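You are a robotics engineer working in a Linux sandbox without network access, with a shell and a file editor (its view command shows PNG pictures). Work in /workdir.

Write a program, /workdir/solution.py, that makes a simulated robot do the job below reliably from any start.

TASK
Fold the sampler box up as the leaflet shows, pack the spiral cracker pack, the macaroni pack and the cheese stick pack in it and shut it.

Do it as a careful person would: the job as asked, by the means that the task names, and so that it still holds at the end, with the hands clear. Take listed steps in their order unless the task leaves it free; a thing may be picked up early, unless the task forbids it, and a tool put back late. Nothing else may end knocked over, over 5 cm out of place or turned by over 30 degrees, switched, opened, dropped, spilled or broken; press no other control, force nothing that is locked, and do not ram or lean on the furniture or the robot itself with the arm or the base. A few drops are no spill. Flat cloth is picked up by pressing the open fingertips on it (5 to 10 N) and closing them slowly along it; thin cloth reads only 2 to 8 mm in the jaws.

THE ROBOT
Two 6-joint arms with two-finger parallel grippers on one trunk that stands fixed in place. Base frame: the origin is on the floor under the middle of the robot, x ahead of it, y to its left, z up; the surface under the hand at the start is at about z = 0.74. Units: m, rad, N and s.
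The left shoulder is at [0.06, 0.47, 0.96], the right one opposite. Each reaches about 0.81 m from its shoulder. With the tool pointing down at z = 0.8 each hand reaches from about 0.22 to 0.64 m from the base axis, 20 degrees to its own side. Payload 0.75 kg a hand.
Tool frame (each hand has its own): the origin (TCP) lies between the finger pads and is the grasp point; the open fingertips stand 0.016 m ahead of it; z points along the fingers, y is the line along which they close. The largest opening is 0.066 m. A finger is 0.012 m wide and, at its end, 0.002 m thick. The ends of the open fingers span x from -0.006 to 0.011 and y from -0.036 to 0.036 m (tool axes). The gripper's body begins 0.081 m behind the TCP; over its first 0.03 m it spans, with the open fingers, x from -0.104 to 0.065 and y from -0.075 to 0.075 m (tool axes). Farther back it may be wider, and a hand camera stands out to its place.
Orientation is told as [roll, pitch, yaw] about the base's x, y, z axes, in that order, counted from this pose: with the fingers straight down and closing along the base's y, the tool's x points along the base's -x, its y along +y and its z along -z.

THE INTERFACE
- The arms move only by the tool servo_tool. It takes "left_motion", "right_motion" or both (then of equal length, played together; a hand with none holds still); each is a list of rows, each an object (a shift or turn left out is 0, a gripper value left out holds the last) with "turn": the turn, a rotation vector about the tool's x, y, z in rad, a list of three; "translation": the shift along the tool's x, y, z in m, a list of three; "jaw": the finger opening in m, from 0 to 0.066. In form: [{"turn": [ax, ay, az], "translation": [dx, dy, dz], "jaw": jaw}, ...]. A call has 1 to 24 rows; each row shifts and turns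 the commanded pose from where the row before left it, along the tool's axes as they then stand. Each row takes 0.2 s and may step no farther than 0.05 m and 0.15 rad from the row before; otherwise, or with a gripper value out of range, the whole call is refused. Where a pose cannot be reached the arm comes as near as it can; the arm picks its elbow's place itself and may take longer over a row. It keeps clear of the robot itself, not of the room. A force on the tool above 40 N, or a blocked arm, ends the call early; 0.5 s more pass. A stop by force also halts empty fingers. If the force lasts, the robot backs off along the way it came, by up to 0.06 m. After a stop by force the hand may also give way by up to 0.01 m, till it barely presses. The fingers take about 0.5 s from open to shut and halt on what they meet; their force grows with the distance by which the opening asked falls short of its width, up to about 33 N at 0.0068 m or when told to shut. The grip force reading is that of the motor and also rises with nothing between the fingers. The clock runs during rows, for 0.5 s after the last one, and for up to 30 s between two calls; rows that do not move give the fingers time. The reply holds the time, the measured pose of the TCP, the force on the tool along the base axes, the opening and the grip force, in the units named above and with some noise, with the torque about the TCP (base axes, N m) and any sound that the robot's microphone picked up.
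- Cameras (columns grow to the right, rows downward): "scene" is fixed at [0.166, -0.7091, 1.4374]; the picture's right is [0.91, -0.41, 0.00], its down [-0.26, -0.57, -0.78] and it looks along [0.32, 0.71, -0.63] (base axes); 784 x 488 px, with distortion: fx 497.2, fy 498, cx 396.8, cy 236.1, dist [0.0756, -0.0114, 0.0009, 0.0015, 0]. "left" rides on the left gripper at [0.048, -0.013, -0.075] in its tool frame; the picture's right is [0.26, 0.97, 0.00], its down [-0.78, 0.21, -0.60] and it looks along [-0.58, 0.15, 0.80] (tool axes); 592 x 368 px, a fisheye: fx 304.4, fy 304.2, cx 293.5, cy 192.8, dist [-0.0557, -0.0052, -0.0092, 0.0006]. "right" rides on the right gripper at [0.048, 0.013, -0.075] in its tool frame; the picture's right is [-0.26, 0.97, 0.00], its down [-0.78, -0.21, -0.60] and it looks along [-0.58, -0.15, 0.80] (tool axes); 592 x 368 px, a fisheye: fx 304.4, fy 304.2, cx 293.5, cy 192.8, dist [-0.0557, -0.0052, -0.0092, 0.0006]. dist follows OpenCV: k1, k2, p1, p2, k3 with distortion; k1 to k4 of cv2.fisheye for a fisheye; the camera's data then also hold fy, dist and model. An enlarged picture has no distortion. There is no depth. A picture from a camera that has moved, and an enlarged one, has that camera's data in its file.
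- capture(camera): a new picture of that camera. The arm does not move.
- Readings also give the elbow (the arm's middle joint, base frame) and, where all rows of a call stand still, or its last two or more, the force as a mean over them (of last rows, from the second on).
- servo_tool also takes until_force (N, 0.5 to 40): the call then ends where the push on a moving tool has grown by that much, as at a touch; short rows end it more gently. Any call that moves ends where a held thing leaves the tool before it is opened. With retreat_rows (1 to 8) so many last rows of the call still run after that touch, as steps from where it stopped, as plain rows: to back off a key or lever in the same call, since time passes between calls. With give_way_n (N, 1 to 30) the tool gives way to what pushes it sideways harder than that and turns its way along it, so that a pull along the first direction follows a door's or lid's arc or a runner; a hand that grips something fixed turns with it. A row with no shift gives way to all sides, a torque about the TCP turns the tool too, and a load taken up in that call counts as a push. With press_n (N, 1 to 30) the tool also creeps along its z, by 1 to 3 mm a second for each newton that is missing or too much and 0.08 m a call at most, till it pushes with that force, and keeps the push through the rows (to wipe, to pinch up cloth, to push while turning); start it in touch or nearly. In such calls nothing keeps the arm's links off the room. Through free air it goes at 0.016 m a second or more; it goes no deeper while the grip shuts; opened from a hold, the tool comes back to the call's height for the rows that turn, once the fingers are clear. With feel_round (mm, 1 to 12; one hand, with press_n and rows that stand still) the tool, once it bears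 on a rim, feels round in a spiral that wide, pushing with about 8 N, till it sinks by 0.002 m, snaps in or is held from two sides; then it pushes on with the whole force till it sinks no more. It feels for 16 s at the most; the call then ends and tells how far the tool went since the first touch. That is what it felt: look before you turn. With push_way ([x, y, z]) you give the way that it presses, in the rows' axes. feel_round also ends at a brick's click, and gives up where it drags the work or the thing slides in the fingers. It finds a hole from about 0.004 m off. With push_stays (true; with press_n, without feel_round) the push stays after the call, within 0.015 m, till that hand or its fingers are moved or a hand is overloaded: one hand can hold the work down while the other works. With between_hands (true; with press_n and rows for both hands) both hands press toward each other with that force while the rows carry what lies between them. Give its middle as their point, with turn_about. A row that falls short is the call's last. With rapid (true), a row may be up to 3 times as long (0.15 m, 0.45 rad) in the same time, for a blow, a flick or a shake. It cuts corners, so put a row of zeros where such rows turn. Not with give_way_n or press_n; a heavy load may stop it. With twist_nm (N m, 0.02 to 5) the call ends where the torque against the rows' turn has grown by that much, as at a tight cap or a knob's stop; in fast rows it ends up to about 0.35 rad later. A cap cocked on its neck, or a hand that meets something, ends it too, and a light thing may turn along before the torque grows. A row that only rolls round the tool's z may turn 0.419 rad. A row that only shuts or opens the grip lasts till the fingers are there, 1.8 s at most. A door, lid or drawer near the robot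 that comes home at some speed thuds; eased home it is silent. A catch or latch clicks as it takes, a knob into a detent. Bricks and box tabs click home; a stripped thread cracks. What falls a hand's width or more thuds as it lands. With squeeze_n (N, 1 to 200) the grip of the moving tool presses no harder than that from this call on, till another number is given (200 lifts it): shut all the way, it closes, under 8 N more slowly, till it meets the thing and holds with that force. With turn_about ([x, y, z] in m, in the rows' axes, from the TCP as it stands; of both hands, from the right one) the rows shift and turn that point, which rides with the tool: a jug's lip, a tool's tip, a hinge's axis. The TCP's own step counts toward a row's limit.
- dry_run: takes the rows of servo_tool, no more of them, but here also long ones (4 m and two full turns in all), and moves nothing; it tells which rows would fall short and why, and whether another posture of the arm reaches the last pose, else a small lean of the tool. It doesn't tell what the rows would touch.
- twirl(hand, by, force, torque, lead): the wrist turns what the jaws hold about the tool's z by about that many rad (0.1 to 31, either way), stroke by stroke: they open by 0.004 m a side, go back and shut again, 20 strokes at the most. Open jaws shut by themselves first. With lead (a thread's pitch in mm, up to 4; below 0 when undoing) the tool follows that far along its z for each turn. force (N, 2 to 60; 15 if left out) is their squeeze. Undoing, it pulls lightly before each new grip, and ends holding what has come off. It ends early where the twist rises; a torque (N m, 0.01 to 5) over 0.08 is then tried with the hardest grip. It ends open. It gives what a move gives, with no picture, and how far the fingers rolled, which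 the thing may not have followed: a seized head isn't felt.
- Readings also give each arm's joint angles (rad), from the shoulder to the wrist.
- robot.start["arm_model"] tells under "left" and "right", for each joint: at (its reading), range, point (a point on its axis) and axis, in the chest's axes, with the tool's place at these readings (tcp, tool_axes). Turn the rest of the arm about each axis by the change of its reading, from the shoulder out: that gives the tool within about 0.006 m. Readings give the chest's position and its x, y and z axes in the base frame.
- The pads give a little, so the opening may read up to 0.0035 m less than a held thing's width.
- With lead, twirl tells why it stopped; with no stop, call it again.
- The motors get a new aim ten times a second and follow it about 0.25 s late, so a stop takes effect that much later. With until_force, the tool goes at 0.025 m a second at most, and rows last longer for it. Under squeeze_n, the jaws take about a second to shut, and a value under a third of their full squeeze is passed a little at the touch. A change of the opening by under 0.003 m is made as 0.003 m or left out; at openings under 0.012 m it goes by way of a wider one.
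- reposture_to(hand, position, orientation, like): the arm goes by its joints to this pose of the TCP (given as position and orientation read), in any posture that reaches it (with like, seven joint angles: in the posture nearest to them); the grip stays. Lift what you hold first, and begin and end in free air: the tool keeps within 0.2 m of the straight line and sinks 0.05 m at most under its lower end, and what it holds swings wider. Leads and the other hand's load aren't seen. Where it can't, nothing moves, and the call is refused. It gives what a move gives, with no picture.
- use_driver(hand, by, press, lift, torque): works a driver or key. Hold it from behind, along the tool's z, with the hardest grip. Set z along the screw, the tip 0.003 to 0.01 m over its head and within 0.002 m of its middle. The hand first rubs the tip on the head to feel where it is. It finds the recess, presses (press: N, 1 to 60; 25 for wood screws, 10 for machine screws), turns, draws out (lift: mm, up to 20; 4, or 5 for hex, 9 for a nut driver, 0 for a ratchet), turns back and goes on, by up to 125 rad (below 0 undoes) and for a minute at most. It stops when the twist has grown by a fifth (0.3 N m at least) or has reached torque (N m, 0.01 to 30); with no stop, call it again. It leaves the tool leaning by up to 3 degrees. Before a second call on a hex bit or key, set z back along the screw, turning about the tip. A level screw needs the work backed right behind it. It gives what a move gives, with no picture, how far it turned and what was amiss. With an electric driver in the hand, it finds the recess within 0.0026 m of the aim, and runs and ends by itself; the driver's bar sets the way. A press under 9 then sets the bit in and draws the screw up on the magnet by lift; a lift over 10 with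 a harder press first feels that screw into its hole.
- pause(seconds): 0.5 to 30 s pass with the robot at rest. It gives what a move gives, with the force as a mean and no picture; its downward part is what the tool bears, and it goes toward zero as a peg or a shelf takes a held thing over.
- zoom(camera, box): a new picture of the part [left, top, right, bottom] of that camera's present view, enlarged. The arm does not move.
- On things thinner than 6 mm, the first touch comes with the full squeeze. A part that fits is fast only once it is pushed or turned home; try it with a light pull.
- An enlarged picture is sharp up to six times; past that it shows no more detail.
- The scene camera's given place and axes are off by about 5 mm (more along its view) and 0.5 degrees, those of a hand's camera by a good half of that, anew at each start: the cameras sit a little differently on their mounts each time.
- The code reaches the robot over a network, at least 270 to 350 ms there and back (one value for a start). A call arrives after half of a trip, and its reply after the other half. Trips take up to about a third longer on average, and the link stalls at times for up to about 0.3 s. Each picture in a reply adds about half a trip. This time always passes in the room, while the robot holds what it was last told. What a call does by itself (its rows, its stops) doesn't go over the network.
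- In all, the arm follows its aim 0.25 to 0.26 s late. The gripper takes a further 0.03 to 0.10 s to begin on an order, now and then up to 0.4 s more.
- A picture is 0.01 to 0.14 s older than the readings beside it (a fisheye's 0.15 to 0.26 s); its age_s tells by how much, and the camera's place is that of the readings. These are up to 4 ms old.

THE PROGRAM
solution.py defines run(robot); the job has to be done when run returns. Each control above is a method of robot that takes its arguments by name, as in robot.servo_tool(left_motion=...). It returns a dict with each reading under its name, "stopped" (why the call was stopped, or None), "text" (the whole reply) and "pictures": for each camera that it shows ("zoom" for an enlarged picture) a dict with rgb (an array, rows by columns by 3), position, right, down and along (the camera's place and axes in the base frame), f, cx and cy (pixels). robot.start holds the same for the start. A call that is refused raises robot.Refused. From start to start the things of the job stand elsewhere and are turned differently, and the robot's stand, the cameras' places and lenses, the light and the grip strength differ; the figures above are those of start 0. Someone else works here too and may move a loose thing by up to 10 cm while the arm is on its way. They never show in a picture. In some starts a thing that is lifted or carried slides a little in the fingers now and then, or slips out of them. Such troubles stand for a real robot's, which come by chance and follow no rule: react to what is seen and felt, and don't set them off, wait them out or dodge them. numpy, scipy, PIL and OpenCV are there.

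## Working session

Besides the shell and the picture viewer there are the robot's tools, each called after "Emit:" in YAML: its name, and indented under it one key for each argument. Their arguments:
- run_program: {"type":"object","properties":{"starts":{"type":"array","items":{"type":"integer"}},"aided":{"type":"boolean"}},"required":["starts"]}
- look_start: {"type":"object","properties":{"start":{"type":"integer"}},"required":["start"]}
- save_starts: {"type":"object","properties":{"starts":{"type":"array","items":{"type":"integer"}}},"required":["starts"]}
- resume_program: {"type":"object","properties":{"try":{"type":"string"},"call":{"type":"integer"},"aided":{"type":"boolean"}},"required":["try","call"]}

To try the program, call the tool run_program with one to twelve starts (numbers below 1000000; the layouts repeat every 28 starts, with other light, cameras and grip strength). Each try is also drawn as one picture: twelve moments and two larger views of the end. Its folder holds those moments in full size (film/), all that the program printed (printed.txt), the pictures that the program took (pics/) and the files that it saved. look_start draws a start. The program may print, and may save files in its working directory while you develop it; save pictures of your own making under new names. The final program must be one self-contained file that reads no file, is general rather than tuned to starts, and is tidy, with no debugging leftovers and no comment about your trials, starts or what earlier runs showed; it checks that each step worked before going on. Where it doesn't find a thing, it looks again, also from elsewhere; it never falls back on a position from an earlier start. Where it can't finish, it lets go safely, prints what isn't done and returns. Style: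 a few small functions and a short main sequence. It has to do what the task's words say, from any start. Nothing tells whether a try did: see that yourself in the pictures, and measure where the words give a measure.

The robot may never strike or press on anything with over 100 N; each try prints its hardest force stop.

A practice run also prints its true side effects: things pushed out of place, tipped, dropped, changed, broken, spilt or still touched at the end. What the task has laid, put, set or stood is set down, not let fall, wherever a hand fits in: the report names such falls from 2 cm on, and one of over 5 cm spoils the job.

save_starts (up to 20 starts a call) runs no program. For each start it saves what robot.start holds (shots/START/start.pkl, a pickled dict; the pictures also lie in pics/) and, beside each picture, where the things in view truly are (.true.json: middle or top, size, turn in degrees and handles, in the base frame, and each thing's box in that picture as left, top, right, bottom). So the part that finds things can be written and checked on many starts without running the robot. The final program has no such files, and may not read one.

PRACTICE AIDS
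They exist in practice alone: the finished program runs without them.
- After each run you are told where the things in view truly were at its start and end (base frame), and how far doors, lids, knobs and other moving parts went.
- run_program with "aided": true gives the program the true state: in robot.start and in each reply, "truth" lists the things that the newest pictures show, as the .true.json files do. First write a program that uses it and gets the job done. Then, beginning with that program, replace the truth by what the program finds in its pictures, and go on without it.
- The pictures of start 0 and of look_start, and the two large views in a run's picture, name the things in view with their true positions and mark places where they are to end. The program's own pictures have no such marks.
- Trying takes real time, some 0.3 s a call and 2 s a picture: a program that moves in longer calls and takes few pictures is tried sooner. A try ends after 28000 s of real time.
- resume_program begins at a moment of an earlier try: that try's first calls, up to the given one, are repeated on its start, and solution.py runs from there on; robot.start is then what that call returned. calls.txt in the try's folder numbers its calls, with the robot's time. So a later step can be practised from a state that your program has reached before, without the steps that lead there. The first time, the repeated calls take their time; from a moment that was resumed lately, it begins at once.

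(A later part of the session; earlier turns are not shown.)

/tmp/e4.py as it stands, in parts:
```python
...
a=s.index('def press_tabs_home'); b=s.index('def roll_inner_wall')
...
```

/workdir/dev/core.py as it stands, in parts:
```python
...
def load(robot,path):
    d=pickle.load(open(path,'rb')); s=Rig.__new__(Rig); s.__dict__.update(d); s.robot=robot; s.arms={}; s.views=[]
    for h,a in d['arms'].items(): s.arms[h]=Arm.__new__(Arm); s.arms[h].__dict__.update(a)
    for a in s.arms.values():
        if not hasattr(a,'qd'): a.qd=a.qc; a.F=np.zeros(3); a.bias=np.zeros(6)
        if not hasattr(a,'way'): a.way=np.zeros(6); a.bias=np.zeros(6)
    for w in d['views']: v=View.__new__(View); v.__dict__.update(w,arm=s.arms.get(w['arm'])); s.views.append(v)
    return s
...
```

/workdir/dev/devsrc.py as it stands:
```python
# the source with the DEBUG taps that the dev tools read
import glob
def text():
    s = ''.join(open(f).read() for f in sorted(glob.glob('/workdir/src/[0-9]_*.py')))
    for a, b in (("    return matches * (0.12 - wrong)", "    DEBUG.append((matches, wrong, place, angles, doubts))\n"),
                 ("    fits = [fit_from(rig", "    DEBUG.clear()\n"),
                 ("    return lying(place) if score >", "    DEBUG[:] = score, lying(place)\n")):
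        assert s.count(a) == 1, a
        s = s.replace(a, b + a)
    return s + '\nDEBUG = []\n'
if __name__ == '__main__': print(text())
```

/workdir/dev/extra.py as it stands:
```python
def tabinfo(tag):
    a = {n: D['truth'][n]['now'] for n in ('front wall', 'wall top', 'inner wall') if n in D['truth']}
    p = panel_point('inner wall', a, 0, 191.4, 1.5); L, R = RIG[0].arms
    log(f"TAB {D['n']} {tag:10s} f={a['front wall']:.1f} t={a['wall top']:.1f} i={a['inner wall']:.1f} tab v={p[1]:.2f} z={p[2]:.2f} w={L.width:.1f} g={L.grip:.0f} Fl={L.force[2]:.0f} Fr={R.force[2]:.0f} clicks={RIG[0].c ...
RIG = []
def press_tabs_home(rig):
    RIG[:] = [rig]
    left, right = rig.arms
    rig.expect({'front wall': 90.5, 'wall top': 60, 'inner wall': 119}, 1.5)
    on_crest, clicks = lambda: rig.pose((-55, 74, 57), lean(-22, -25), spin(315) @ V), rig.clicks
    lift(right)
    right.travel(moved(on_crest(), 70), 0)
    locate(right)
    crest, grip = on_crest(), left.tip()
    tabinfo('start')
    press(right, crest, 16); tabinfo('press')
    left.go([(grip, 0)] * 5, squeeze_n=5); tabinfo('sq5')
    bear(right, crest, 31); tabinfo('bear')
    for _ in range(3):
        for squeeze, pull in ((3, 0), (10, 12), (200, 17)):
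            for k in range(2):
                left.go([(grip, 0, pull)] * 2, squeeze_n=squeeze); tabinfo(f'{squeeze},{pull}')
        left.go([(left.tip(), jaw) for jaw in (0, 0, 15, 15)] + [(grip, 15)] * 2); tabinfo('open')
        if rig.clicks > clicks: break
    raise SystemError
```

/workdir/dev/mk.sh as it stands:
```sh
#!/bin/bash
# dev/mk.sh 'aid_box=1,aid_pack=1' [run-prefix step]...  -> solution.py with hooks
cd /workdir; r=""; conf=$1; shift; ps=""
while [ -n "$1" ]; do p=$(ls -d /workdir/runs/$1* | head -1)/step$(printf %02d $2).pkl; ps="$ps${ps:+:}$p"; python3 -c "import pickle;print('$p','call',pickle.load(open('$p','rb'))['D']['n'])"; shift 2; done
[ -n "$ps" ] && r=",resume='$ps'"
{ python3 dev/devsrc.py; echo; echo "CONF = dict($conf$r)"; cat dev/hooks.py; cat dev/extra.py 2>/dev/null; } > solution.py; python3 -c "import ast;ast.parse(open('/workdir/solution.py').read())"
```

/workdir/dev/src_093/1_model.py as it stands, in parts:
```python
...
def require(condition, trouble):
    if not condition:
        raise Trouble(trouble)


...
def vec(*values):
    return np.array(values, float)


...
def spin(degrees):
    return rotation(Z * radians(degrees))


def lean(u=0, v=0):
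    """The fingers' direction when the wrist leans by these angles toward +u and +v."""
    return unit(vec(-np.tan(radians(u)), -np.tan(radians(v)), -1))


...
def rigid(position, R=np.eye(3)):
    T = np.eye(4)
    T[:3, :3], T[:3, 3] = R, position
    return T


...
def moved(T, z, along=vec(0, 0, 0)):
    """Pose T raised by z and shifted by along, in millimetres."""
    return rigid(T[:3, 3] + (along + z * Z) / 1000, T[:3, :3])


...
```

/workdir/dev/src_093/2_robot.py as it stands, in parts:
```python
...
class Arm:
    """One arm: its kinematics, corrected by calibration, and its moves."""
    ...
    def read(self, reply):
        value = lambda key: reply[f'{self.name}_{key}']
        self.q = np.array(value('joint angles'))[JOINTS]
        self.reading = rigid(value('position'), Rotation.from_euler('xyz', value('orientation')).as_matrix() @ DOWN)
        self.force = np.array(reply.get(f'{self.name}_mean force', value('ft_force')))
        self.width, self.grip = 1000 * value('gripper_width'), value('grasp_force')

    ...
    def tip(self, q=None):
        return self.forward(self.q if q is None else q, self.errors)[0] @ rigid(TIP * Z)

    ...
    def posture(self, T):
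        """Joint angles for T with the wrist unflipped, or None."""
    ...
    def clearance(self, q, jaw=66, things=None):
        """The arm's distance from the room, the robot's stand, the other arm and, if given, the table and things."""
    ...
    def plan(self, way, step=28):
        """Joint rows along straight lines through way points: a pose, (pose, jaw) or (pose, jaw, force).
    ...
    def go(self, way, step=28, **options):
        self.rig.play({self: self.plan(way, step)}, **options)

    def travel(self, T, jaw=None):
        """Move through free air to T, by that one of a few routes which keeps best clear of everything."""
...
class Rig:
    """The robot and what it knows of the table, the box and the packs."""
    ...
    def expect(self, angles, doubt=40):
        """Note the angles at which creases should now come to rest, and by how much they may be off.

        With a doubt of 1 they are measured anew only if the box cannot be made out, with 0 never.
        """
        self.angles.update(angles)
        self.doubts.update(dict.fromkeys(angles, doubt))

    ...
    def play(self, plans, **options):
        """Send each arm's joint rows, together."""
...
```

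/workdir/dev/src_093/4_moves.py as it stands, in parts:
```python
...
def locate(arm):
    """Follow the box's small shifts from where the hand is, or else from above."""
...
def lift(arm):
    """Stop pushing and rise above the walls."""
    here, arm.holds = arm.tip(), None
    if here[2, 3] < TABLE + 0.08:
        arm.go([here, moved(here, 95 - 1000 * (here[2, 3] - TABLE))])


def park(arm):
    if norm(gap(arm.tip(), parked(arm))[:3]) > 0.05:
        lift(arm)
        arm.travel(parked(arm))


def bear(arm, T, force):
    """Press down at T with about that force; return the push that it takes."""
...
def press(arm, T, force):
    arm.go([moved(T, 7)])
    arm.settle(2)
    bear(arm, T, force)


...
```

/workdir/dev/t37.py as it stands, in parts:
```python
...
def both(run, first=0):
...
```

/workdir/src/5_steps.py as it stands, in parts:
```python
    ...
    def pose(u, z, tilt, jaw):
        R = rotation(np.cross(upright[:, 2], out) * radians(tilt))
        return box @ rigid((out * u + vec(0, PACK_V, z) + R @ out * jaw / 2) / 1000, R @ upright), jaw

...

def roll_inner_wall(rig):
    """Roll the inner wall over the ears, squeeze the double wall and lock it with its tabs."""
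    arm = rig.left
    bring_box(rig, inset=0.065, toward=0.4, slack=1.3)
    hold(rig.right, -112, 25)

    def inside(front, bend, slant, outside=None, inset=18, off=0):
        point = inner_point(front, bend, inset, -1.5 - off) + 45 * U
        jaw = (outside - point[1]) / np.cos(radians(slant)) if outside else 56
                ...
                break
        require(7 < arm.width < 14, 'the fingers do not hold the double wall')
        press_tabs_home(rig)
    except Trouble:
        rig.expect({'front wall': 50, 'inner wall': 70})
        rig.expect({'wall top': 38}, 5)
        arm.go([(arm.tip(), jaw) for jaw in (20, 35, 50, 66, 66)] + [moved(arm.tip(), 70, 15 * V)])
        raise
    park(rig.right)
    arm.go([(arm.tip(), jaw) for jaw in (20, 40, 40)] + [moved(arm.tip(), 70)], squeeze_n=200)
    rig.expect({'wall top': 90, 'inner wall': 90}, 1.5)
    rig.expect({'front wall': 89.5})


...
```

```bash
cd /workdir; for d in $(ls -dt runs/* | head -2 | tac); do echo $d; grep TAB $d/log.txt; done
```

```text
runs/094_start250
TAB 265 start      f=90.6 t=57.8 i=121.6 tab v=75.00 z=4.27 w=7.9 g=28 Fl=5 Fr=0 clicks=0
TAB 268 press      f=90.5 t=58.8 i=120.6 tab v=74.95 z=4.17 w=8.0 g=28 Fl=6 Fr=19 clicks=0
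TAB 269 sq5        f=90.5 t=60.2 i=119.2 tab v=74.86 z=4.02 w=8.7 g=7 Fl=2 Fr=19 clicks=0
TAB 270 bear       f=90.1 t=68.1 i=111.8 tab v=74.91 z=3.20 w=8.9 g=6 Fl=2 Fr=34 clicks=0
TAB 271 3,0        f=90.0 t=69.4 i=110.5 tab v=74.86 z=3.06 w=9.1 g=3 Fl=1 Fr=33 clicks=0
TAB 272 3,0        f=89.9 t=70.1 i=109.6 tab v=74.65 z=3.00 w=9.3 g=4 Fl=2 Fr=33 clicks=0
TAB 273 10,12      f=89.9 t=70.8 i=109.3 tab v=74.98 z=2.91 w=9.2 g=10 Fl=14 Fr=33 clicks=0
TAB 274 10,12      f=89.9 t=71.1 i=109.0 tab v=74.97 z=2.88 w=8.8 g=10 Fl=13 Fr=33 clicks=0
TAB 275 200,17     f=89.9 t=71.2 i=108.9 tab v=74.97 z=2.87 w=8.3 g=28 Fl=20 Fr=33 clicks=0
TAB 276 200,17     f=89.9 t=71.3 i=108.9 tab v=75.05 z=2.86 w=8.3 g=28 Fl=21 Fr=33 clicks=0
TAB 277 open       f=89.7 t=71.9 i=106.9 tab v=73.77 z=2.83 w=15.3 g=0 Fl=-3 Fr=33 clicks=0
TAB 278 3,0        f=89.8 t=85.7 i=94.8 tab v=74.97 z=1.15 w=9.3 g=5 Fl=-1 Fr=31 clicks=2
TAB 279 3,0        f=89.9 t=88.5 i=92.0 tab v=74.95 z=0.80 w=9.3 g=5 Fl=0 Fr=31 clicks=2
TAB 280 10,12      f=90.3 t=94.0 i=86.5 tab v=74.98 z=0.08 w=9.3 g=12 Fl=14 Fr=32 clicks=2
TAB 281 10,12      f=90.3 t=94.1 i=86.5 tab v=75.07 z=0.07 w=8.9 g=11 Fl=14 Fr=32 clicks=2
TAB 282 200,17     f=90.3 t=94.1 i=86.4 tab v=74.98 z=0.07 w=8.4 g=28 Fl=21 Fr=31 clicks=2
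TAB 283 200,17     f=90.3 t=94.1 i=86.4 tab v=74.98 z=0.07 w=8.4 g=28 Fl=22 Fr=31 clicks=2
TAB 284 open       f=90.1 t=94.4 i=86.2 tab v=75.07 z=0.05 w=15.4 g=0 Fl=-4 Fr=32 clicks=2
runs/095_start249
TAB 324 start      f=90.6 t=57.6 i=121.7 tab v=74.93 z=4.29 w=7.8 g=31 Fl=6 Fr=1 clicks=0
TAB 330 press      f=90.5 t=58.8 i=120.6 tab v=74.95 z=4.17 w=7.8 g=31 Fl=6 Fr=17 clicks=0
TAB 331 sq5        f=90.5 t=59.9 i=119.5 tab v=74.88 z=4.06 w=8.5 g=7 Fl=2 Fr=17 clicks=0
TAB 332 bear       f=90.1 t=68.4 i=111.6 tab v=74.99 z=3.17 w=8.8 g=6 Fl=2 Fr=33 clicks=0
TAB 333 3,0        f=90.0 t=69.5 i=110.4 tab v=74.85 z=3.05 w=9.2 g=4 Fl=2 Fr=34 clicks=0
TAB 334 3,0        f=89.9 t=70.4 i=109.3 tab v=74.64 z=2.96 w=9.2 g=4 Fl=3 Fr=34 clicks=0
TAB 335 10,12      f=89.9 t=70.9 i=109.2 tab v=74.98 z=2.90 w=9.2 g=9 Fl=12 Fr=34 clicks=0
TAB 336 10,12      f=89.9 t=71.2 i=108.9 tab v=74.97 z=2.87 w=8.8 g=8 Fl=11 Fr=34 clicks=0
TAB 337 200,17     f=89.9 t=71.2 i=108.9 tab v=74.97 z=2.87 w=8.2 g=31 Fl=19 Fr=33 clicks=0
TAB 338 200,17     f=89.9 t=71.2 i=108.9 tab v=74.97 z=2.87 w=8.2 g=32 Fl=19 Fr=34 clicks=0
TAB 339 open       f=89.6 t=72.0 i=106.9 tab v=73.86 z=2.83 w=15.3 g=0 Fl=-4 Fr=34 clicks=0
TAB 340 3,0        f=89.6 t=84.8 i=95.6 tab v=74.89 z=1.28 w=9.2 g=5 Fl=-1 Fr=33 clicks=2
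TAB 341 3,0        f=89.5 t=89.0 i=91.5 tab v=74.95 z=0.78 w=9.2 g=6 Fl=0 Fr=31 clicks=2
TAB 342 10,12      f=89.9 t=94.6 i=85.9 tab v=74.97 z=0.05 w=9.5 g=10 Fl=12 Fr=32 clicks=2
TAB 343 10,12      f=89.8 t=94.7 i=85.8 tab v=74.97 z=0.05 w=8.8 g=8 Fl=11 Fr=32 clicks=2
TAB 344 200,17     f=89.8 t=94.7 i=85.8 tab v=74.97 z=0.05 w=8.2 g=31 Fl=19 Fr=32 clicks=2
TAB 345 200,17     f=89.8 t=94.7 i=85.8 tab v=74.97 z=0.05 w=8.2 g=31 Fl=19 Fr=32 clicks=2
TAB 346 open       f=89.6 t=95.0 i=85.5 tab v=74.97 z=0.04 w=15.3 g=0 Fl=-4 Fr=33 clicks=2
```

```bash
cd /workdir && python3 - <<'E'
s=open('dev/extra.py').read()
i=s.index("    bear(right, crest, 31); tabinfo('bear')")
s=s[:i]+'''    push = bear(right, crest, 27); tabinfo('bear')
    left.go([(grip, 0)] * 5, squeeze_n=2); tabinfo('sq2')
    for force in (29, 31, 33, 35, 36, 37, 38, 38, 38):
        push += force - right.force[2]
        right.go([(crest, None, push)] * 3); tabinfo(f'{force} {push:.0f}')
        if rig.clicks > clicks: break
    raise SystemError
'''
open('dev/extra.py','w').write(s)
E
dev/mk.sh 'aid_box=0,aid_pack=0,until=10,stop=1' 093_start249 9 093_start250 9
```

```text
/workdir/runs/093_start249/step09.pkl call 316
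/workdir/runs/093_start250/step09.pkl call 255
```

Emit:
resume_program:
  try: "runs/093_start250"
  call: 255
  aided: true

```text
start 250: the program ran to its end; ended at 671 s after 27 calls; force stops 1, the hardest at 42 N; side effects: sampler inner is still touched; picture: runs/096_start250/film.png
truly, at the start (base frame, m): sampler box middle [0.395, 0.062, 0.741], turned -175.0 degrees; spiral cracker pack middle [0.607, 0.319, 0.754], turned -70.0 degrees; sampler box inside top [0.395, 0.06, 0.743], turned -175.0 degrees; macaroni pack middle [0.513, 0.374, 0.754], turned 180.0 degrees; cheese stick pack middle [0.405, -0.398, 0.754], turned -97.0 degrees; sampler box right back ear middle [0.294, -0.055, 0.741], turned to 0.0 degrees (shut 90.0, open 0.0); sampler box right lid wing middle [0.314, -0.159, 0.741], turned to 0.0 degrees (shut 90.0, open 0.0); sampler box back wall middle [0.405, -0.045, 0.741], turned to -0.0 degrees (shut 90.0, open 0.0); sampler box lid middle [0.415, -0.146, 0.741], turned to 0.0 degrees (shut 90.0, open 0.0); sampler box right side middle [0.284, 0.052, 0.741], turned to 0.0 degrees (shut 90.0, open 0.0); sampler box lid flap middle [0.424, -0.243, 0.741], turned to 0.0 degrees (shut 90.0, open 0.0); sampler box left lid wing middle [0.516, -0.14, 0.741], turned to 0.0 degrees (shut 90.0, open 0.0); sampler box left back ear middle [0.517, -0.034, 0.741], turned to 0.0 degrees (shut 90.0, open 0.0); sampler box leaflet middle [0.623, -0.002, 0.89], turned -88.0 degrees; sampler box inner wall middle [0.38, 0.226, 0.741], turned to -0.0 degrees (shut 90.0, open 0.0); sampler box wall top middle [0.383, 0.198, 0.741], turned to -0.0 degrees (shut 90.0, open 0.0)
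truly, at the end (base frame, m): sampler box middle [0.383, 0.039, 0.741], turned -179.0 degrees; spiral cracker pack middle [0.607, 0.319, 0.754], turned -70.0 degrees; sampler box inside top [0.383, 0.037, 0.743], turned -179.0 degrees; macaroni pack middle [0.513, 0.374, 0.754], turned 180.0 degrees; cheese stick pack middle [0.405, -0.398, 0.754], turned -97.0 degrees; sampler box right front ear middle [0.324, 0.116, 0.766], turned to 89.3 degrees (shut 90.0, open 0.0); sampler box inner wall middle [0.38, 0.122, 0.794], turned to 76.1 degrees (shut 90.0, open 0.0); sampler box wall top middle [0.38, 0.148, 0.788], turned to 40.4 degrees (shut 90.0, open 0.0); sampler box front wall middle [0.38, 0.134, 0.763], turned to 57.2 degrees (shut 90.0, open 0.0); sampler box right side middle [0.297, 0.037, 0.767], turned to 91.7 degrees (shut 90.0, open 0.0); sampler box left front ear middle [0.437, 0.119, 0.766], turned to 89.4 degrees (shut 90.0, open 0.0); sampler box left side middle [0.468, 0.041, 0.767], turned to 91.7 degrees (shut 90.0, open 0.0); sampler box right back ear middle [0.327, -0.039, 0.766], turned to 92.6 degrees (shut 90.0, open 0.0); sampler box left back ear middle [0.442, -0.036, 0.766], turned to 93.1 degrees (shut 90.0, open 0.0); sampler box back wall middle [0.385, -0.068, 0.742], turned to 0.0 degrees (shut 90.0, open 0.0); sampler box leaflet middle [0.623, -0.002, 0.89], turned -88.0 degrees
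truly, parts that move: sampler box right back ear turns from 90 (shut) to 0 (open) degrees: 0 at the start, 0 to 92.7 on the way, 92.6 at the end; sampler box right lid wing turns from 90 (shut) to 0 (open) degrees: 0 at the start, 0 to 0.3 on the way, 0.3 at the end; sampler box back wall turns from 90 (shut) to 0 (open) degrees: -0 at the start, -1.5 to -0 on the way, 0 at the end; sampler box lid turns from 90 (shut) to 0 (open) degrees: 0 at the start, -0.3 to 0.5 on the way, -0.3 at the end; sampler box right side turns from 90 (shut) to 0 (open) degrees: 0 at the start, 0 to 91.9 on the way, 91.7 at the end; sampler box lid flap turns from 90 (shut) to 0 (open) degrees: 0 at the start, 0 to 0 on the way, 0 at the end; sampler box left lid wing turns from 90 (shut) to 0 (open) degrees: 0 at the start, 0 to 0.2 on the way, 0.2 at the end; sampler box left back ear turns from 90 (shut) to 0 (open) degrees: 0 at the start, 0 to 93.2 on the way, 93.1 at the end
stopped
```

Emit:
resume_program:
  try: "runs/093_start249"
  call: 316
  aided: true

```text
start 249: the program ran to its end; ended at 768 s after 23 calls; force stops 1, the hardest at 41 N; side effects: sampler inner is still touched; picture: runs/097_start249/film.png
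truly, at the start (base frame, m): sampler box middle [0.401, -0.022, 0.741], turned 144.0 degrees; spiral cracker pack middle [0.484, 0.327, 0.754], turned -79.0 degrees; sampler box inside top [0.4, -0.024, 0.743], turned 144.0 degrees; macaroni pack middle [0.341, 0.204, 0.754], turned 148.0 degrees; cheese stick pack middle [0.385, -0.392, 0.754], turned -139.0 degrees; sampler box right front ear middle [0.375, 0.131, 0.741], turned to -0.0 degrees (shut 90.0, open 0.0); sampler box back wall middle [0.337, -0.109, 0.741], turned to -0.0 degrees (shut 90.0, open 0.0); sampler box lid middle [0.277, -0.191, 0.741], turned to -0.0 degrees (shut 90.0, open 0.0); sampler box wall top middle [0.482, 0.087, 0.741], turned to -0.0 degrees (shut 90.0, open 0.0); sampler box inner wall middle [0.499, 0.11, 0.741], turned to -0.0 degrees (shut 90.0, open 0.0); sampler box front wall middle [0.465, 0.064, 0.741], turned to -0.0 degrees (shut 90.0, open 0.0); sampler box left back ear middle [0.428, -0.175, 0.741], turned to 0.0 degrees (shut 90.0, open 0.0); sampler box left lid wing middle [0.357, -0.254, 0.741], turned to 0.0 degrees (shut 90.0, open 0.0); sampler box right side middle [0.311, 0.044, 0.741], turned to 0.0 degrees (shut 90.0, open 0.0); sampler box right back ear middle [0.248, -0.042, 0.741], turned to 0.0 degrees (shut 90.0, open 0.0); sampler box right lid wing middle [0.193, -0.133, 0.741], turned to 0.0 degrees (shut 90.0, open 0.0)
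truly, at the end (base frame, m): sampler box middle [0.385, 0.038, 0.741], turned -179.0 degrees; spiral cracker pack middle [0.484, 0.327, 0.754], turned -79.0 degrees; sampler box inside top [0.385, 0.036, 0.743], turned -179.0 degrees; macaroni pack middle [0.332, 0.338, 0.754], turned 149.0 degrees; cheese stick pack middle [0.408, -0.406, 0.754], turned -140.0 degrees; sampler box right front ear middle [0.328, 0.115, 0.766], turned to 89.6 degrees (shut 90.0, open 0.0); sampler box wall top middle [0.384, 0.117, 0.795], turned to 49.3 degrees (shut 90.0, open 0.0); sampler box inner wall middle [0.385, 0.094, 0.783], turned to 74.4 degrees (shut 90.0, open 0.0); sampler box front wall middle [0.384, 0.119, 0.767], turned to 89.1 degrees (shut 90.0, open 0.0); sampler box right side middle [0.299, 0.037, 0.767], turned to 91.7 degrees (shut 90.0, open 0.0); sampler box left front ear middle [0.441, 0.117, 0.766], turned to 89.6 degrees (shut 90.0, open 0.0); sampler box left side middle [0.471, 0.038, 0.767], turned to 91.7 degrees (shut 90.0, open 0.0); sampler box right back ear middle [0.329, -0.039, 0.766], turned to 93.8 degrees (shut 90.0, open 0.0); sampler box left back ear middle [0.443, -0.038, 0.766], turned to 93.5 degrees (shut 90.0, open 0.0); sampler box back wall middle [0.386, -0.07, 0.741], turned to 0.0 degrees (shut 90.0, open 0.0); sampler box right lid wing middle [0.286, -0.176, 0.742], turned to 0.5 degrees (shut 90.0, open 0.0)
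truly, parts that move: sampler box right front ear turns from 90 (shut) to 0 (open) degrees: -0 at the start, -0 to 92.9 on the way, 89.6 at the end; sampler box back wall turns from 90 (shut) to 0 (open) degrees: -0 at the start, -1.1 to -0 on the way, 0 at the end; sampler box lid turns from 90 (shut) to 0 (open) degrees: -0 at the start, -0 to 0.2 on the way, -0 at the end; sampler box wall top turns from 90 (shut) to 0 (open) degrees: -0 at the start, -0 to 71.3 on the way, 49.3 at the end; sampler box inner wall turns from 90 (shut) to 0 (open) degrees: -0 at the start, -0 to 131.2 on the way, 74.4 at the end; sampler box front wall turns from 90 (shut) to 0 (open) degrees: -0 at the start, -0 to 90.7 on the way, 89.1 at the end; sampler box left back ear turns from 90 (shut) to 0 (open) degrees: 0 at the start, 0 to 93.6 on the way, 93.5 at the end; sampler box left lid wing turns from 90 (shut) to 0 (open) degrees: 0 at the start, 0 to 0.6 on the way, 0.5 at the end
stopped
```

```bash
cd /workdir; for d in $(ls -dt runs/* | head -2 | tac); do echo $d; grep "TAB\|TROUBLE" $d/log.txt; done
```

```text
runs/096_start250
TAB 266 start      f=90.6 t=57.5 i=121.8 tab v=74.93 z=4.30 w=7.9 g=28 Fl=2 Fr=0 clicks=0
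TAB 272 press      f=90.5 t=58.4 i=121.0 tab v=74.97 z=4.21 w=7.9 g=28 Fl=1 Fr=20 clicks=0
TAB 273 sq5        f=90.5 t=59.8 i=119.4 tab v=74.70 z=4.07 w=8.8 g=6 Fl=-2 Fr=20 clicks=0
TAB 274 bear       f=90.5 t=60.6 i=118.9 tab v=74.93 z=3.98 w=8.7 g=6 Fl=-3 Fr=25 clicks=0
TAB 275 sq2        f=90.1 t=68.2 i=111.7 tab v=74.91 z=3.19 w=9.1 g=4 Fl=-3 Fr=25 clicks=0
TAB 276 29 22      f=90.0 t=69.0 i=110.9 tab v=74.87 z=3.11 w=9.1 g=4 Fl=-3 Fr=30 clicks=0
TAB 277 31 23      f=89.9 t=69.8 i=109.7 tab v=74.48 z=3.03 w=9.2 g=4 Fl=-3 Fr=32 clicks=0
TAB 278 33 24      f=89.8 t=70.7 i=108.2 tab v=73.90 z=2.95 w=9.5 g=4 Fl=-3 Fr=34 clicks=0
TAB 279 35 25      f=89.8 t=71.1 i=107.7 tab v=73.80 z=2.91 w=9.6 g=4 Fl=-3 Fr=35 clicks=0
TAB 280 36 26      f=89.8 t=71.3 i=107.5 tab v=73.79 z=2.88 w=9.6 g=4 Fl=-3 Fr=36 clicks=0
  TROUBLE 282 stopped in row 3 (right hand): the force on the tool passed its limit at 42 N (the readings are from after the stop); the commanded pose is now the measured one press_tabs_home:1895<roll_inner_wall:1536<lock_front:1551 | F=92 N=92 Ff=89 Nf=89 Fb=93 Nb=93 front=57 top=40 inner=76
runs/097_start249
TAB 325 start      f=90.6 t=57.9 i=121.4 tab v=74.91 z=4.25 w=7.8 g=31 Fl=8 Fr=1 clicks=0
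TAB 329 press      f=90.5 t=58.6 i=120.8 tab v=74.96 z=4.19 w=7.8 g=31 Fl=7 Fr=17 clicks=0
TAB 330 sq5        f=90.5 t=59.9 i=119.5 tab v=74.88 z=4.06 w=8.8 g=8 Fl=-4 Fr=18 clicks=0
TAB 331 bear       f=90.5 t=61.0 i=118.5 tab v=74.90 z=3.94 w=8.8 g=7 Fl=-5 Fr=26 clicks=0
TAB 332 sq2        f=90.0 t=68.6 i=111.2 tab v=74.80 z=3.15 w=9.2 g=3 Fl=-4 Fr=27 clicks=0
TAB 333 29 20      f=90.0 t=69.5 i=110.1 tab v=74.58 z=3.05 w=9.2 g=4 Fl=-3 Fr=30 clicks=0
TAB 334 31 21      f=89.9 t=70.2 i=109.1 tab v=74.28 z=2.99 w=9.5 g=4 Fl=-4 Fr=32 clicks=0
TAB 335 33 22      f=89.9 t=70.5 i=108.6 tab v=74.09 z=2.96 w=9.5 g=4 Fl=-3 Fr=32 clicks=0
TAB 336 35 25      f=89.8 t=71.0 i=107.9 tab v=73.89 z=2.92 w=9.5 g=4 Fl=-4 Fr=36 clicks=0
TAB 337 36 24      f=89.8 t=71.3 i=107.5 tab v=73.79 z=2.88 w=9.5 g=4 Fl=-3 Fr=34 clicks=0
  TROUBLE 339 stopped in row 3 (right hand): the force on the tool passed its limit at 41 N (the readings are from after the stop); the commanded pose is now the measured one press_tabs_home:1895<roll_inner_wall:1536<lock_front:1551 | F=92 N=92 Ff=90 Nf=90 Fb=94 Nb=94 front=89 top=50 inner=74
```

```bash
cd /workdir && cat > dev/t52.py <<'E'
import sys; sys.path.insert(0,'/workdir/dev')
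from v import *
st=pickle.load(open('/workdir/runs/093_start250/step09.pkl','rb'))
rig=Rig.__new__(Rig); rig.__dict__.update(st['rig']); rig.arms=[]
for d in st['arms']: a=Arm.__new__(Arm); a.__dict__.update(d); a.rig=rig; rig.arms.append(a)
L,R=rig.left,rig.right=rig.arms
for x in (0.375,0.41,0.44):
    rig.place=vec(x,0.04,0); rig.leaflet=(max(0.55,x+0.2),-0.3,0.2); rig.edge=rig.leaflet[0]-0.335
    R.q=R.posture(rig.pose((-55,74,57),lean(-22,-25),spin(315)@V)); R.width=0
    q0=L.posture(rig.pose((47,78,25),lean(10,0),V)); print('x',x,'grip',q0,round(L.clearance(q0,15),3),'risen',round(L.clearance(L.posture(rig.pose((47,78,75),lean(10,0),V)),25),3))
    for name,(ln,sp) in {'a':((15,15),315),'a2':((22,22),315),'a3':((10,10),315),'b':((-10,10),45),'c':((15,0),270),'c2':((15,0),90),'d':((8,14),330),'e':((0,15),0)}.items():
        q=L.posture(rig.pose((55,74,57),lean(*ln),spin(sp)@V))
        print('  ',name,ln,sp,q,None if q is None else round(L.clearance(q,0),3))
E
python3 dev/t52.py
```

```text
x 0.375 grip [0.75 0.86 1.17 0.04 1.28 0.65] 0.027 risen 0.013
   a (15, 15) 315 [ 0.65  0.79  1.24  0.3   1.24 -0.35] 0.029
   a2 (22, 22) 315 [ 0.59  0.83  1.21  0.45  1.31 -0.45] 0.038
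   a3 (10, 10) 315 [ 0.69  0.76  1.26  0.18  1.2  -0.26] 0.023
   b (-10, 10) 45 [ 0.79  0.59  1.58 -0.07  0.76  1.52] 0.002
   c (15, 0) 270 [ 0.72  0.91  0.98  0.09  1.49 -0.94] 0.024
   c2 (15, 0) 90 [0.72 0.91 0.98 0.09 1.49 2.2 ] 0.024
   d (8, 14) 330 [ 0.68  0.72  1.35  0.24  1.09 -0.06] 0.035
   e (0, 15) 0 [0.71 0.64 1.5  0.19 0.89 0.49] 0.007
x 0.41 grip [0.71 0.97 0.96 0.03 1.39 0.62] 0.027 risen 0.013
   a (15, 15) 315 [ 0.61  0.89  1.03  0.29  1.35 -0.34] 0.029
   a2 (22, 22) 315 [ 0.56  0.95  0.98  0.43  1.42 -0.42] 0.038
   a3 (10, 10) 315 [ 0.65  0.86  1.06  0.17  1.3  -0.27] 0.023
   b (-10, 10) 45 [ 0.74  0.67  1.44 -0.06  0.83  1.46] 0.002
   c (15, 0) 270 [ 0.69  1.05  0.7   0.08  1.64 -0.95] 0.024
   c2 (15, 0) 90 [0.69 1.05 0.7  0.08 1.64 2.19] 0.024
   d (8, 14) 330 [ 0.64  0.81  1.17  0.23  1.18 -0.06] 0.035
   e (0, 15) 0 [0.67 0.72 1.34 0.18 0.97 0.47] 0.007
x 0.44 grip [0.68 1.09 0.71 0.03 1.52 0.6 ] 0.027 risen 0.013
   a (15, 15) 315 [ 0.58  1.01  0.79  0.28  1.47 -0.33] 0.029
   a2 (22, 22) 315 [ 0.53  1.08  0.71  0.42  1.55 -0.38] 0.038
   a3 (10, 10) 315 [ 0.62  0.98  0.84  0.17  1.41 -0.27] 0.023
   b (-10, 10) 45 [ 0.7   0.74  1.3  -0.04  0.89  1.41] 0.002
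   c (15, 0) 270 None None
   c2 (15, 0) 90 None None
   d (8, 14) 330 [ 0.61  0.91  0.98  0.21  1.28 -0.07] 0.035
   e (0, 15) 0 [0.63 0.8  1.18 0.17 1.05 0.46] 0.007
```

```bash
cd /workdir && python3 - <<'E'
s=open('dev/extra.py').read()
i=s.index("def press_tabs_home(rig):")
s=s[:i]+'''def press_tabs_home(rig):
    RIG[:] = [rig]
    left, right = rig.arms
    rig.expect({'front wall': 90.5, 'wall top': 60, 'inner wall': 119}, 1.5)
    on_crest = lambda arm: rig.pose((55 * arm.side, 74, 57), lean(22 * arm.side, 25 * arm.side), spin(315) @ V)
    lift(right)
    right.travel(moved(on_crest(right), 70), 0)
    locate(right)
    grip, clicks = left.tip(), rig.clicks
    press(right, on_crest(right), 16); tabinfo('press')
    left.go([(grip, 0)] * 5, squeeze_n=3); tabinfo('sq')
    bear(right, on_crest(right), 30); tabinfo('bear')
    left.go([(grip, 0)] * 2 + [(grip, 22)] * 3); tabinfo('open')
    left.go([moved(grip, 45, 10 * U), moved(on_crest(left), 20)] + [(moved(on_crest(left), 20), 0)] * 2, squeeze_n=200); tabinfo('risen')
    press(left, on_crest(left), 16); tabinfo('left 16')
    bear(left, on_crest(left), 28); tabinfo('left 28')
    rig.play({arm: arm.plan([arm.tip(), on_crest(arm) @ rigid(-0.07 * Z)]) for arm in rig.arms}); tabinfo('off')
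    raise SystemError
'''
open('dev/extra.py','w').write(s)
E
dev/mk.sh 'aid_box=0,aid_pack=0,until=10,stop=1' 093_start249 9 093_start250 9
```

```text
/workdir/runs/093_start249/step09.pkl call 316
/workdir/runs/093_start250/step09.pkl call 255
```

Emit:
resume_program:
  try: "runs/093_start250"
  call: 255
  aided: true

```text
start 250: the program ran to its end; ended at 669 s after 24 calls; force stops 0; side effects: none; picture: runs/098_start250/film.png
truly, at the start (base frame, m): sampler box middle [0.395, 0.062, 0.741], turned -175.0 degrees; spiral cracker pack middle [0.607, 0.319, 0.754], turned -70.0 degrees; sampler box inside top [0.395, 0.06, 0.743], turned -175.0 degrees; macaroni pack middle [0.513, 0.374, 0.754], turned 180.0 degrees; cheese stick pack middle [0.405, -0.398, 0.754], turned -97.0 degrees; sampler box right back ear middle [0.294, -0.055, 0.741], turned to 0.0 degrees (shut 90.0, open 0.0); sampler box right lid wing middle [0.314, -0.159, 0.741], turned to 0.0 degrees (shut 90.0, open 0.0); sampler box back wall middle [0.405, -0.045, 0.741], turned to -0.0 degrees (shut 90.0, open 0.0); sampler box lid middle [0.415, -0.146, 0.741], turned to 0.0 degrees (shut 90.0, open 0.0); sampler box right side middle [0.284, 0.052, 0.741], turned to 0.0 degrees (shut 90.0, open 0.0); sampler box lid flap middle [0.424, -0.243, 0.741], turned to 0.0 degrees (shut 90.0, open 0.0); sampler box left lid wing middle [0.516, -0.14, 0.741], turned to 0.0 degrees (shut 90.0, open 0.0); sampler box left back ear middle [0.517, -0.034, 0.741], turned to 0.0 degrees (shut 90.0, open 0.0); sampler box leaflet middle [0.623, -0.002, 0.89], turned -88.0 degrees; sampler box inner wall middle [0.38, 0.226, 0.741], turned to -0.0 degrees (shut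 90.0, open 0.0); sampler box wall top middle [0.383, 0.198, 0.741], turned to -0.0 degrees (shut 90.0, open 0.0)
truly, at the end (base frame, m): sampler box middle [0.384, 0.033, 0.741], turned -180.0 degrees; spiral cracker pack middle [0.607, 0.319, 0.754], turned -70.0 degrees; sampler box inside top [0.384, 0.031, 0.743], turned -180.0 degrees; macaroni pack middle [0.513, 0.374, 0.754], turned 180.0 degrees; cheese stick pack middle [0.405, -0.398, 0.754], turned -97.0 degrees; sampler box left front ear middle [0.44, 0.112, 0.766], turned to 89.5 degrees (shut 90.0, open 0.0); sampler box inner wall middle [0.383, 0.121, 0.794], turned to 75.7 degrees (shut 90.0, open 0.0); sampler box right side middle [0.298, 0.032, 0.767], turned to 91.7 degrees (shut 90.0, open 0.0); sampler box right front ear middle [0.327, 0.111, 0.766], turned to 89.5 degrees (shut 90.0, open 0.0); sampler box wall top middle [0.383, 0.145, 0.785], turned to 40.0 degrees (shut 90.0, open 0.0); sampler box front wall middle [0.383, 0.13, 0.762], turned to 52.3 degrees (shut 90.0, open 0.0); sampler box left side middle [0.47, 0.034, 0.767], turned to 91.7 degrees (shut 90.0, open 0.0); sampler box right back ear middle [0.327, -0.045, 0.766], turned to 92.6 degrees (shut 90.0, open 0.0); sampler box leaflet middle [0.623, -0.002, 0.89], turned -88.0 degrees; sampler box left back ear middle [0.442, -0.043, 0.766], turned to 93.1 degrees (shut 90.0, open 0.0); sampler box back wall middle [0.385, -0.074, 0.741], turned to -0.0 degrees (shut 90.0, open 0.0)
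truly, parts that move: sampler box right back ear turns from 90 (shut) to 0 (open) degrees: 0 at the start, 0 to 92.7 on the way, 92.6 at the end; sampler box right lid wing turns from 90 (shut) to 0 (open) degrees: 0 at the start, 0 to 0.3 on the way, 0.3 at the end; sampler box back wall turns from 90 (shut) to 0 (open) degrees: -0 at the start, -1.3 to -0 on the way, -0 at the end; sampler box lid turns from 90 (shut) to 0 (open) degrees: 0 at the start, 0 to 0.5 on the way, 0 at the end; sampler box right side turns from 90 (shut) to 0 (open) degrees: 0 at the start, 0 to 91.9 on the way, 91.7 at the end; sampler box lid flap turns from 90 (shut) to 0 (open) degrees: 0 at the start, 0 to 0 on the way, 0 at the end; sampler box left lid wing turns from 90 (shut) to 0 (open) degrees: 0 at the start, 0 to 0.2 on the way, 0.2 at the end; sampler box left back ear turns from 90 (shut) to 0 (open) degrees: 0 at the start, 0 to 93.2 on the way, 93.1 at the end
stopped
```

```bash
cd /workdir; for d in $(ls -dt runs/* | head -1 | tac); do echo $d; grep "press_tabs\|TAB\|TROUBLE" $d/moves.txt | sed -E 's/\|.*//' | cut -c1-120; done
```

```text
runs/098_start250
263 lift:1014<press_tabs_home r[-4 -117 92] e[-3 -0 -3] F[-1 -1 -3] w45.5 g0 
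264 travel:385<press_tabs_home r[-55 72 122] e[-0 -2 -5] F[-2 -8 1] w0.0 g22 
  fit 265 locate:914<press_tabs_home 0.8 m71 w0.00 err [-0.8  1.7 -0. ] 
266 press:1037<press_tabs_home r[-55 73 62] e[0 -1 -2] F[-0 0 2] w0.0 g22 
TAB 271 press      f=90.5 t=58.8 i=120.6 tab v=74.95 z=4.17 w=8.0 g=28 Fl=3 Fr=16 clicks=0
272 press_tabs_home:1889<roll_inner_wall l[49 77 28] e[0 -1 0] F[-0 -1 -4] w9.1 g3 
TAB 272 sq         f=90.5 t=59.2 i=119.5 tab v=74.29 z=4.13 w=9.1 g=3 Fl=-4 Fr=16 clicks=0
273 bear:1026<press_tabs_home r[-54 74 52] e[1 -0 -5] F[1 3 34] w0.0 g22 
TAB 273 bear       f=90.1 t=68.2 i=111.7 tab v=74.91 z=3.19 w=9.1 g=3 Fl=-3 Fr=34 clicks=0
274 press_tabs_home:1891<roll_inner_wall l[50 78 28] e[2 1 0] F[1 -2 -3] w22.1 g0 
TAB 274 open       f=89.6 t=70.4 i=105.9 tab v=71.57 z=3.13 w=22.1 g=0 Fl=-3 Fr=31 clicks=0
275 press_tabs_home:1892<roll_inner_wall l[57 73 77] e[2 -1 -0] F[-3 1 1] w0.0 g21 
TAB 275 risen      f=89.6 t=70.5 i=105.7 tab v=71.47 z=3.12 w=0.0 g=21 Fl=1 Fr=31 clicks=0
276 press:1037<press_tabs_home l[56 74 63] e[1 0 -1] F[1 0 2] w0.0 g21 
TAB 277 left 16    f=89.6 t=70.8 i=105.3 tab v=71.37 z=3.09 w=0.0 g=21 Fl=14 Fr=30 clicks=0
278 bear:1026<press_tabs_home l[55 75 56] e[0 1 -1] F[-2 1 31] w0.0 g21 
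TAB 278 left 28    f=89.6 t=71.1 i=105.0 tab v=71.36 z=3.06 w=0.0 g=21 Fl=31 Fr=28 clicks=0
279 press_tabs_home:1895<roll_inner_wall l[79 103 114] e[-0 1 -3] F[-0 -0 -3] w0.0 g21 r[-77 47 117] e[2 0 1] F[3 7 -2] 
TAB 279 off        f=52.3 t=40.0 i=75.7 tab v=61.64 z=59.64 w=0.0 g=21 Fl=-3 Fr=-2 clicks=0
```

```bash
cd /workdir && python3 - <<'E'
s=open('dev/extra.py').read()
s=s.replace("""    left.go([(grip, 0)] * 2 + [(grip, 22)] * 3); tabinfo('open')
""","""    left.go([(grip, 0)] * 5); tabinfo('wait')
    left.go([(grip, 0, 12)] * 6, squeeze_n=10); tabinfo('pull')
    left.go([(left.tip(), jaw) for jaw in (0, 0, 22, 22, 22)]); tabinfo('open')
""")
open('dev/extra.py','w').write(s)
E
dev/mk.sh 'aid_box=0,aid_pack=0,until=10,stop=1' 093_start249 9 093_start250 9
```

```text
/workdir/runs/093_start249/step09.pkl call 316
/workdir/runs/093_start250/step09.pkl call 255
```

Emit:
resume_program:
  try: "runs/093_start250"
  call: 255
  aided: true

```text
start 250: the program ran to its end; ended at 674 s after 27 calls; force stops 0; side effects: none; picture: runs/099_start250/film.png
truly, at the start (base frame, m): sampler box middle [0.395, 0.062, 0.741], turned -175.0 degrees; spiral cracker pack middle [0.607, 0.319, 0.754], turned -70.0 degrees; sampler box inside top [0.395, 0.06, 0.743], turned -175.0 degrees; macaroni pack middle [0.513, 0.374, 0.754], turned 180.0 degrees; cheese stick pack middle [0.405, -0.398, 0.754], turned -97.0 degrees; sampler box right back ear middle [0.294, -0.055, 0.741], turned to 0.0 degrees (shut 90.0, open 0.0); sampler box right lid wing middle [0.314, -0.159, 0.741], turned to 0.0 degrees (shut 90.0, open 0.0); sampler box back wall middle [0.405, -0.045, 0.741], turned to -0.0 degrees (shut 90.0, open 0.0); sampler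 box lid middle [0.415, -0.146, 0.741], turned to 0.0 degrees (shut 90.0, open 0.0); sampler box right side middle [0.284, 0.052, 0.741], turned to 0.0 degrees (shut 90.0, open 0.0); sampler box lid flap middle [0.424, -0.243, 0.741], turned to 0.0 degrees (shut 90.0, open 0.0); sampler box left lid wing middle [0.516, -0.14, 0.741], turned to 0.0 degrees (shut 90.0, open 0.0); sampler box left back ear middle [0.517, -0.034, 0.741], turned to 0.0 degrees (shut 90.0, open 0.0); sampler box leaflet middle [0.623, -0.002, 0.89], turned -88.0 degrees; sampler box inner wall middle [0.38, 0.226, 0.741], turned to -0.0 degrees (shut 90.0, open 0.0); sampler box wall top middle [0.383, 0.198, 0.741], turned to -0.0 degrees (shut 90.0, open 0.0)
truly, at the end (base frame, m): sampler box middle [0.384, 0.036, 0.742], turned -180.0 degrees; spiral cracker pack middle [0.607, 0.319, 0.754], turned -70.0 degrees; sampler box inside top [0.384, 0.035, 0.743], turned -180.0 degrees; macaroni pack middle [0.513, 0.374, 0.754], turned 180.0 degrees; cheese stick pack middle [0.405, -0.398, 0.754], turned -97.0 degrees; sampler box left front ear middle [0.44, 0.115, 0.766], turned to 89.6 degrees (shut 90.0, open 0.0); sampler box wall top middle [0.384, 0.115, 0.792], turned to 92.7 degrees (shut 90.0, open 0.0); sampler box right side middle [0.298, 0.036, 0.767], turned to 91.4 degrees (shut 90.0, open 0.0); sampler box right front ear middle [0.327, 0.115, 0.766], turned to 89.6 degrees (shut 90.0, open 0.0); sampler box front wall middle [0.384, 0.118, 0.767], turned to 89.5 degrees (shut 90.0, open 0.0); sampler box inner wall middle [0.384, 0.111, 0.767], turned to 86.5 degrees (shut 90.0, open 0.0); sampler box left side middle [0.47, 0.037, 0.767], turned to 91.4 degrees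 (shut 90.0, open 0.0); sampler box right back ear middle [0.327, -0.041, 0.766], turned to 92.7 degrees (shut 90.0, open 0.0); sampler box leaflet middle [0.623, -0.002, 0.89], turned -88.0 degrees; sampler box left back ear middle [0.442, -0.04, 0.766], turned to 93.1 degrees (shut 90.0, open 0.0); sampler box back wall middle [0.385, -0.071, 0.742], turned to -0.0 degrees (shut 90.0, open 0.0)
truly, parts that move: sampler box right back ear turns from 90 (shut) to 0 (open) degrees: 0 at the start, 0 to 92.7 on the way, 92.7 at the end; sampler box right lid wing turns from 90 (shut) to 0 (open) degrees: 0 at the start, 0 to 0.3 on the way, 0.3 at the end; sampler box back wall turns from 90 (shut) to 0 (open) degrees: -0 at the start, -1.4 to 0.2 on the way, -0 at the end; sampler box lid turns from 90 (shut) to 0 (open) degrees: 0 at the start, -0.3 to 0.6 on the way, -0.3 at the end; sampler box right side turns from 90 (shut) to 0 (open) degrees: 0 at the start, 0 to 91.9 on the way, 91.4 at the end; sampler box lid flap turns from 90 (shut) to 0 (open) degrees: 0 at the start, 0 to 0 on the way, 0 at the end; sampler box left lid wing turns from 90 (shut) to 0 (open) degrees: 0 at the start, 0 to 0.2 on the way, 0.2 at the end; sampler box left back ear turns from 90 (shut) to 0 (open) degrees: 0 at the start, 0 to 93.2 on the way, 93.1 at the end
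stopped
```

```bash
cd /workdir; for d in $(ls -dt runs/* | head -1 | tac); do echo $d; grep "TAB\|TROUBLE" $d/moves.txt | sed -E 's/\|.*//' | cut -c1-120; done
```

```text
runs/099_start250
TAB 272 press      f=90.5 t=58.6 i=120.8 tab v=74.96 z=4.19 w=7.9 g=28 Fl=1 Fr=21 clicks=0
TAB 273 sq         f=90.4 t=62.1 i=117.1 tab v=74.57 z=3.83 w=9.0 g=4 Fl=-4 Fr=21 clicks=0
TAB 274 bear       f=90.1 t=68.5 i=111.4 tab v=74.89 z=3.15 w=9.1 g=3 Fl=-5 Fr=29 clicks=0
TAB 275 wait       f=90.0 t=69.4 i=110.1 tab v=74.49 z=3.06 w=9.3 g=4 Fl=-5 Fr=29 clicks=0
TAB 276 pull       f=89.9 t=70.5 i=109.5 tab v=74.90 z=2.95 w=8.8 g=10 Fl=14 Fr=28 clicks=0
TAB 277 open       f=89.7 t=71.2 i=107.6 tab v=73.79 z=2.91 w=21.8 g=0 Fl=-2 Fr=29 clicks=0
TAB 278 risen      f=89.6 t=71.8 i=107.0 tab v=73.77 z=2.85 w=0.0 g=22 Fl=1 Fr=29 clicks=0
TAB 280 left 16    f=89.6 t=72.4 i=106.4 tab v=73.75 z=2.78 w=0.0 g=22 Fl=15 Fr=29 clicks=0
TAB 281 left 28    f=90.2 t=94.1 i=86.4 tab v=74.98 z=0.08 w=0.0 g=22 Fl=29 Fr=26 clicks=2
TAB 282 off        f=89.5 t=92.7 i=86.5 tab v=73.77 z=0.34 w=0.0 g=22 Fl=-3 Fr=-2 clicks=2
```

```bash
cd /workdir && mv dev/extra.py dev/extra_tabs.py && python3 - <<'E'
s=open('src/5_steps.py').read()
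i=s.index("def press_tabs_home(rig):"); j=s.index("def roll_inner_wall(rig):")
s=s[:i]+'''def press_tabs_home(rig):
    """Press on the double wall's crest while the hand that grips it leads its tabs into their slots, then with both."""
    left, right = rig.arms
    rig.expect({'front wall': 90.5, 'wall top': 60, 'inner wall': 119}, 1.5)
    on_crest = lambda arm: rig.pose((55 * arm.side, 74, 57), lean(22 * arm.side, 25 * arm.side), spin(315) @ V)
    lift(right)
    right.travel(moved(on_crest(right), 70), 0)
    locate(right)
    grip, clicks = left.tip(), rig.clicks
    press(right, on_crest(right), 16)
    left.go([(grip, 0)] * 5, squeeze_n=5)
    bear(right, on_crest(right), 31)
    for _ in range(2):
        for squeeze, pull in ((3, 0), (10, 12)):
            left.go([(grip, 0, pull)] * 6, squeeze_n=squeeze)
        left.go([(left.tip(), jaw) for jaw in (0, 0, 20, 20)] + [(grip, 20)] * 2)
    left.go([moved(grip, 45, 10 * U), moved(on_crest(left), 20)] + [(moved(on_crest(left), 20), 0)] * 2, squeeze_n=200)
    press(left, on_crest(left), 31)
    rig.play({arm: arm.plan([arm.tip(), on_crest(arm) @ rigid(-0.08 * Z)]) for arm in rig.arms})
    require(rig.clicks > clicks, 'the tabs do not click home')


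'''+s[j:]
a="""    park(rig.right)
    arm.go([(arm.tip(), jaw) for jaw in (20, 40, 40)] + [moved(arm.tip(), 70)], squeeze_n=200)
"""
assert s.count(a)==1
s=s.replace(a,"    park(rig.right)\n")
open('src/5_steps.py','w').write(s)
E
cat > dev/tb.sh <<'E'
#!/bin/bash
cd /workdir; for d in $(ls -dt runs/* | head -${1:-1} | tac); do echo $d; grep "press_tabs_home\|TROUBLE\|END" $d/moves.txt | grep -v "settle\|lift:\|travel:\|  fit" | sed -E 's/ [FN][fbw]?=[89][0-9]//g; s/<[a-z_]+//; s/press_tabs_home/pth/; s/ back=-?[0-9]//' | cut -c1-130; done
E
chmod +x dev/tb.sh; dev/mk.sh 'aid_box=0,aid_pack=0,until=10' 093_start249 9 093_start250 9 093_start251 9
```

```text
/workdir/runs/093_start249/step09.pkl call 316
/workdir/runs/093_start250/step09.pkl call 255
/workdir/runs/093_start251/step09.pkl call 301
```

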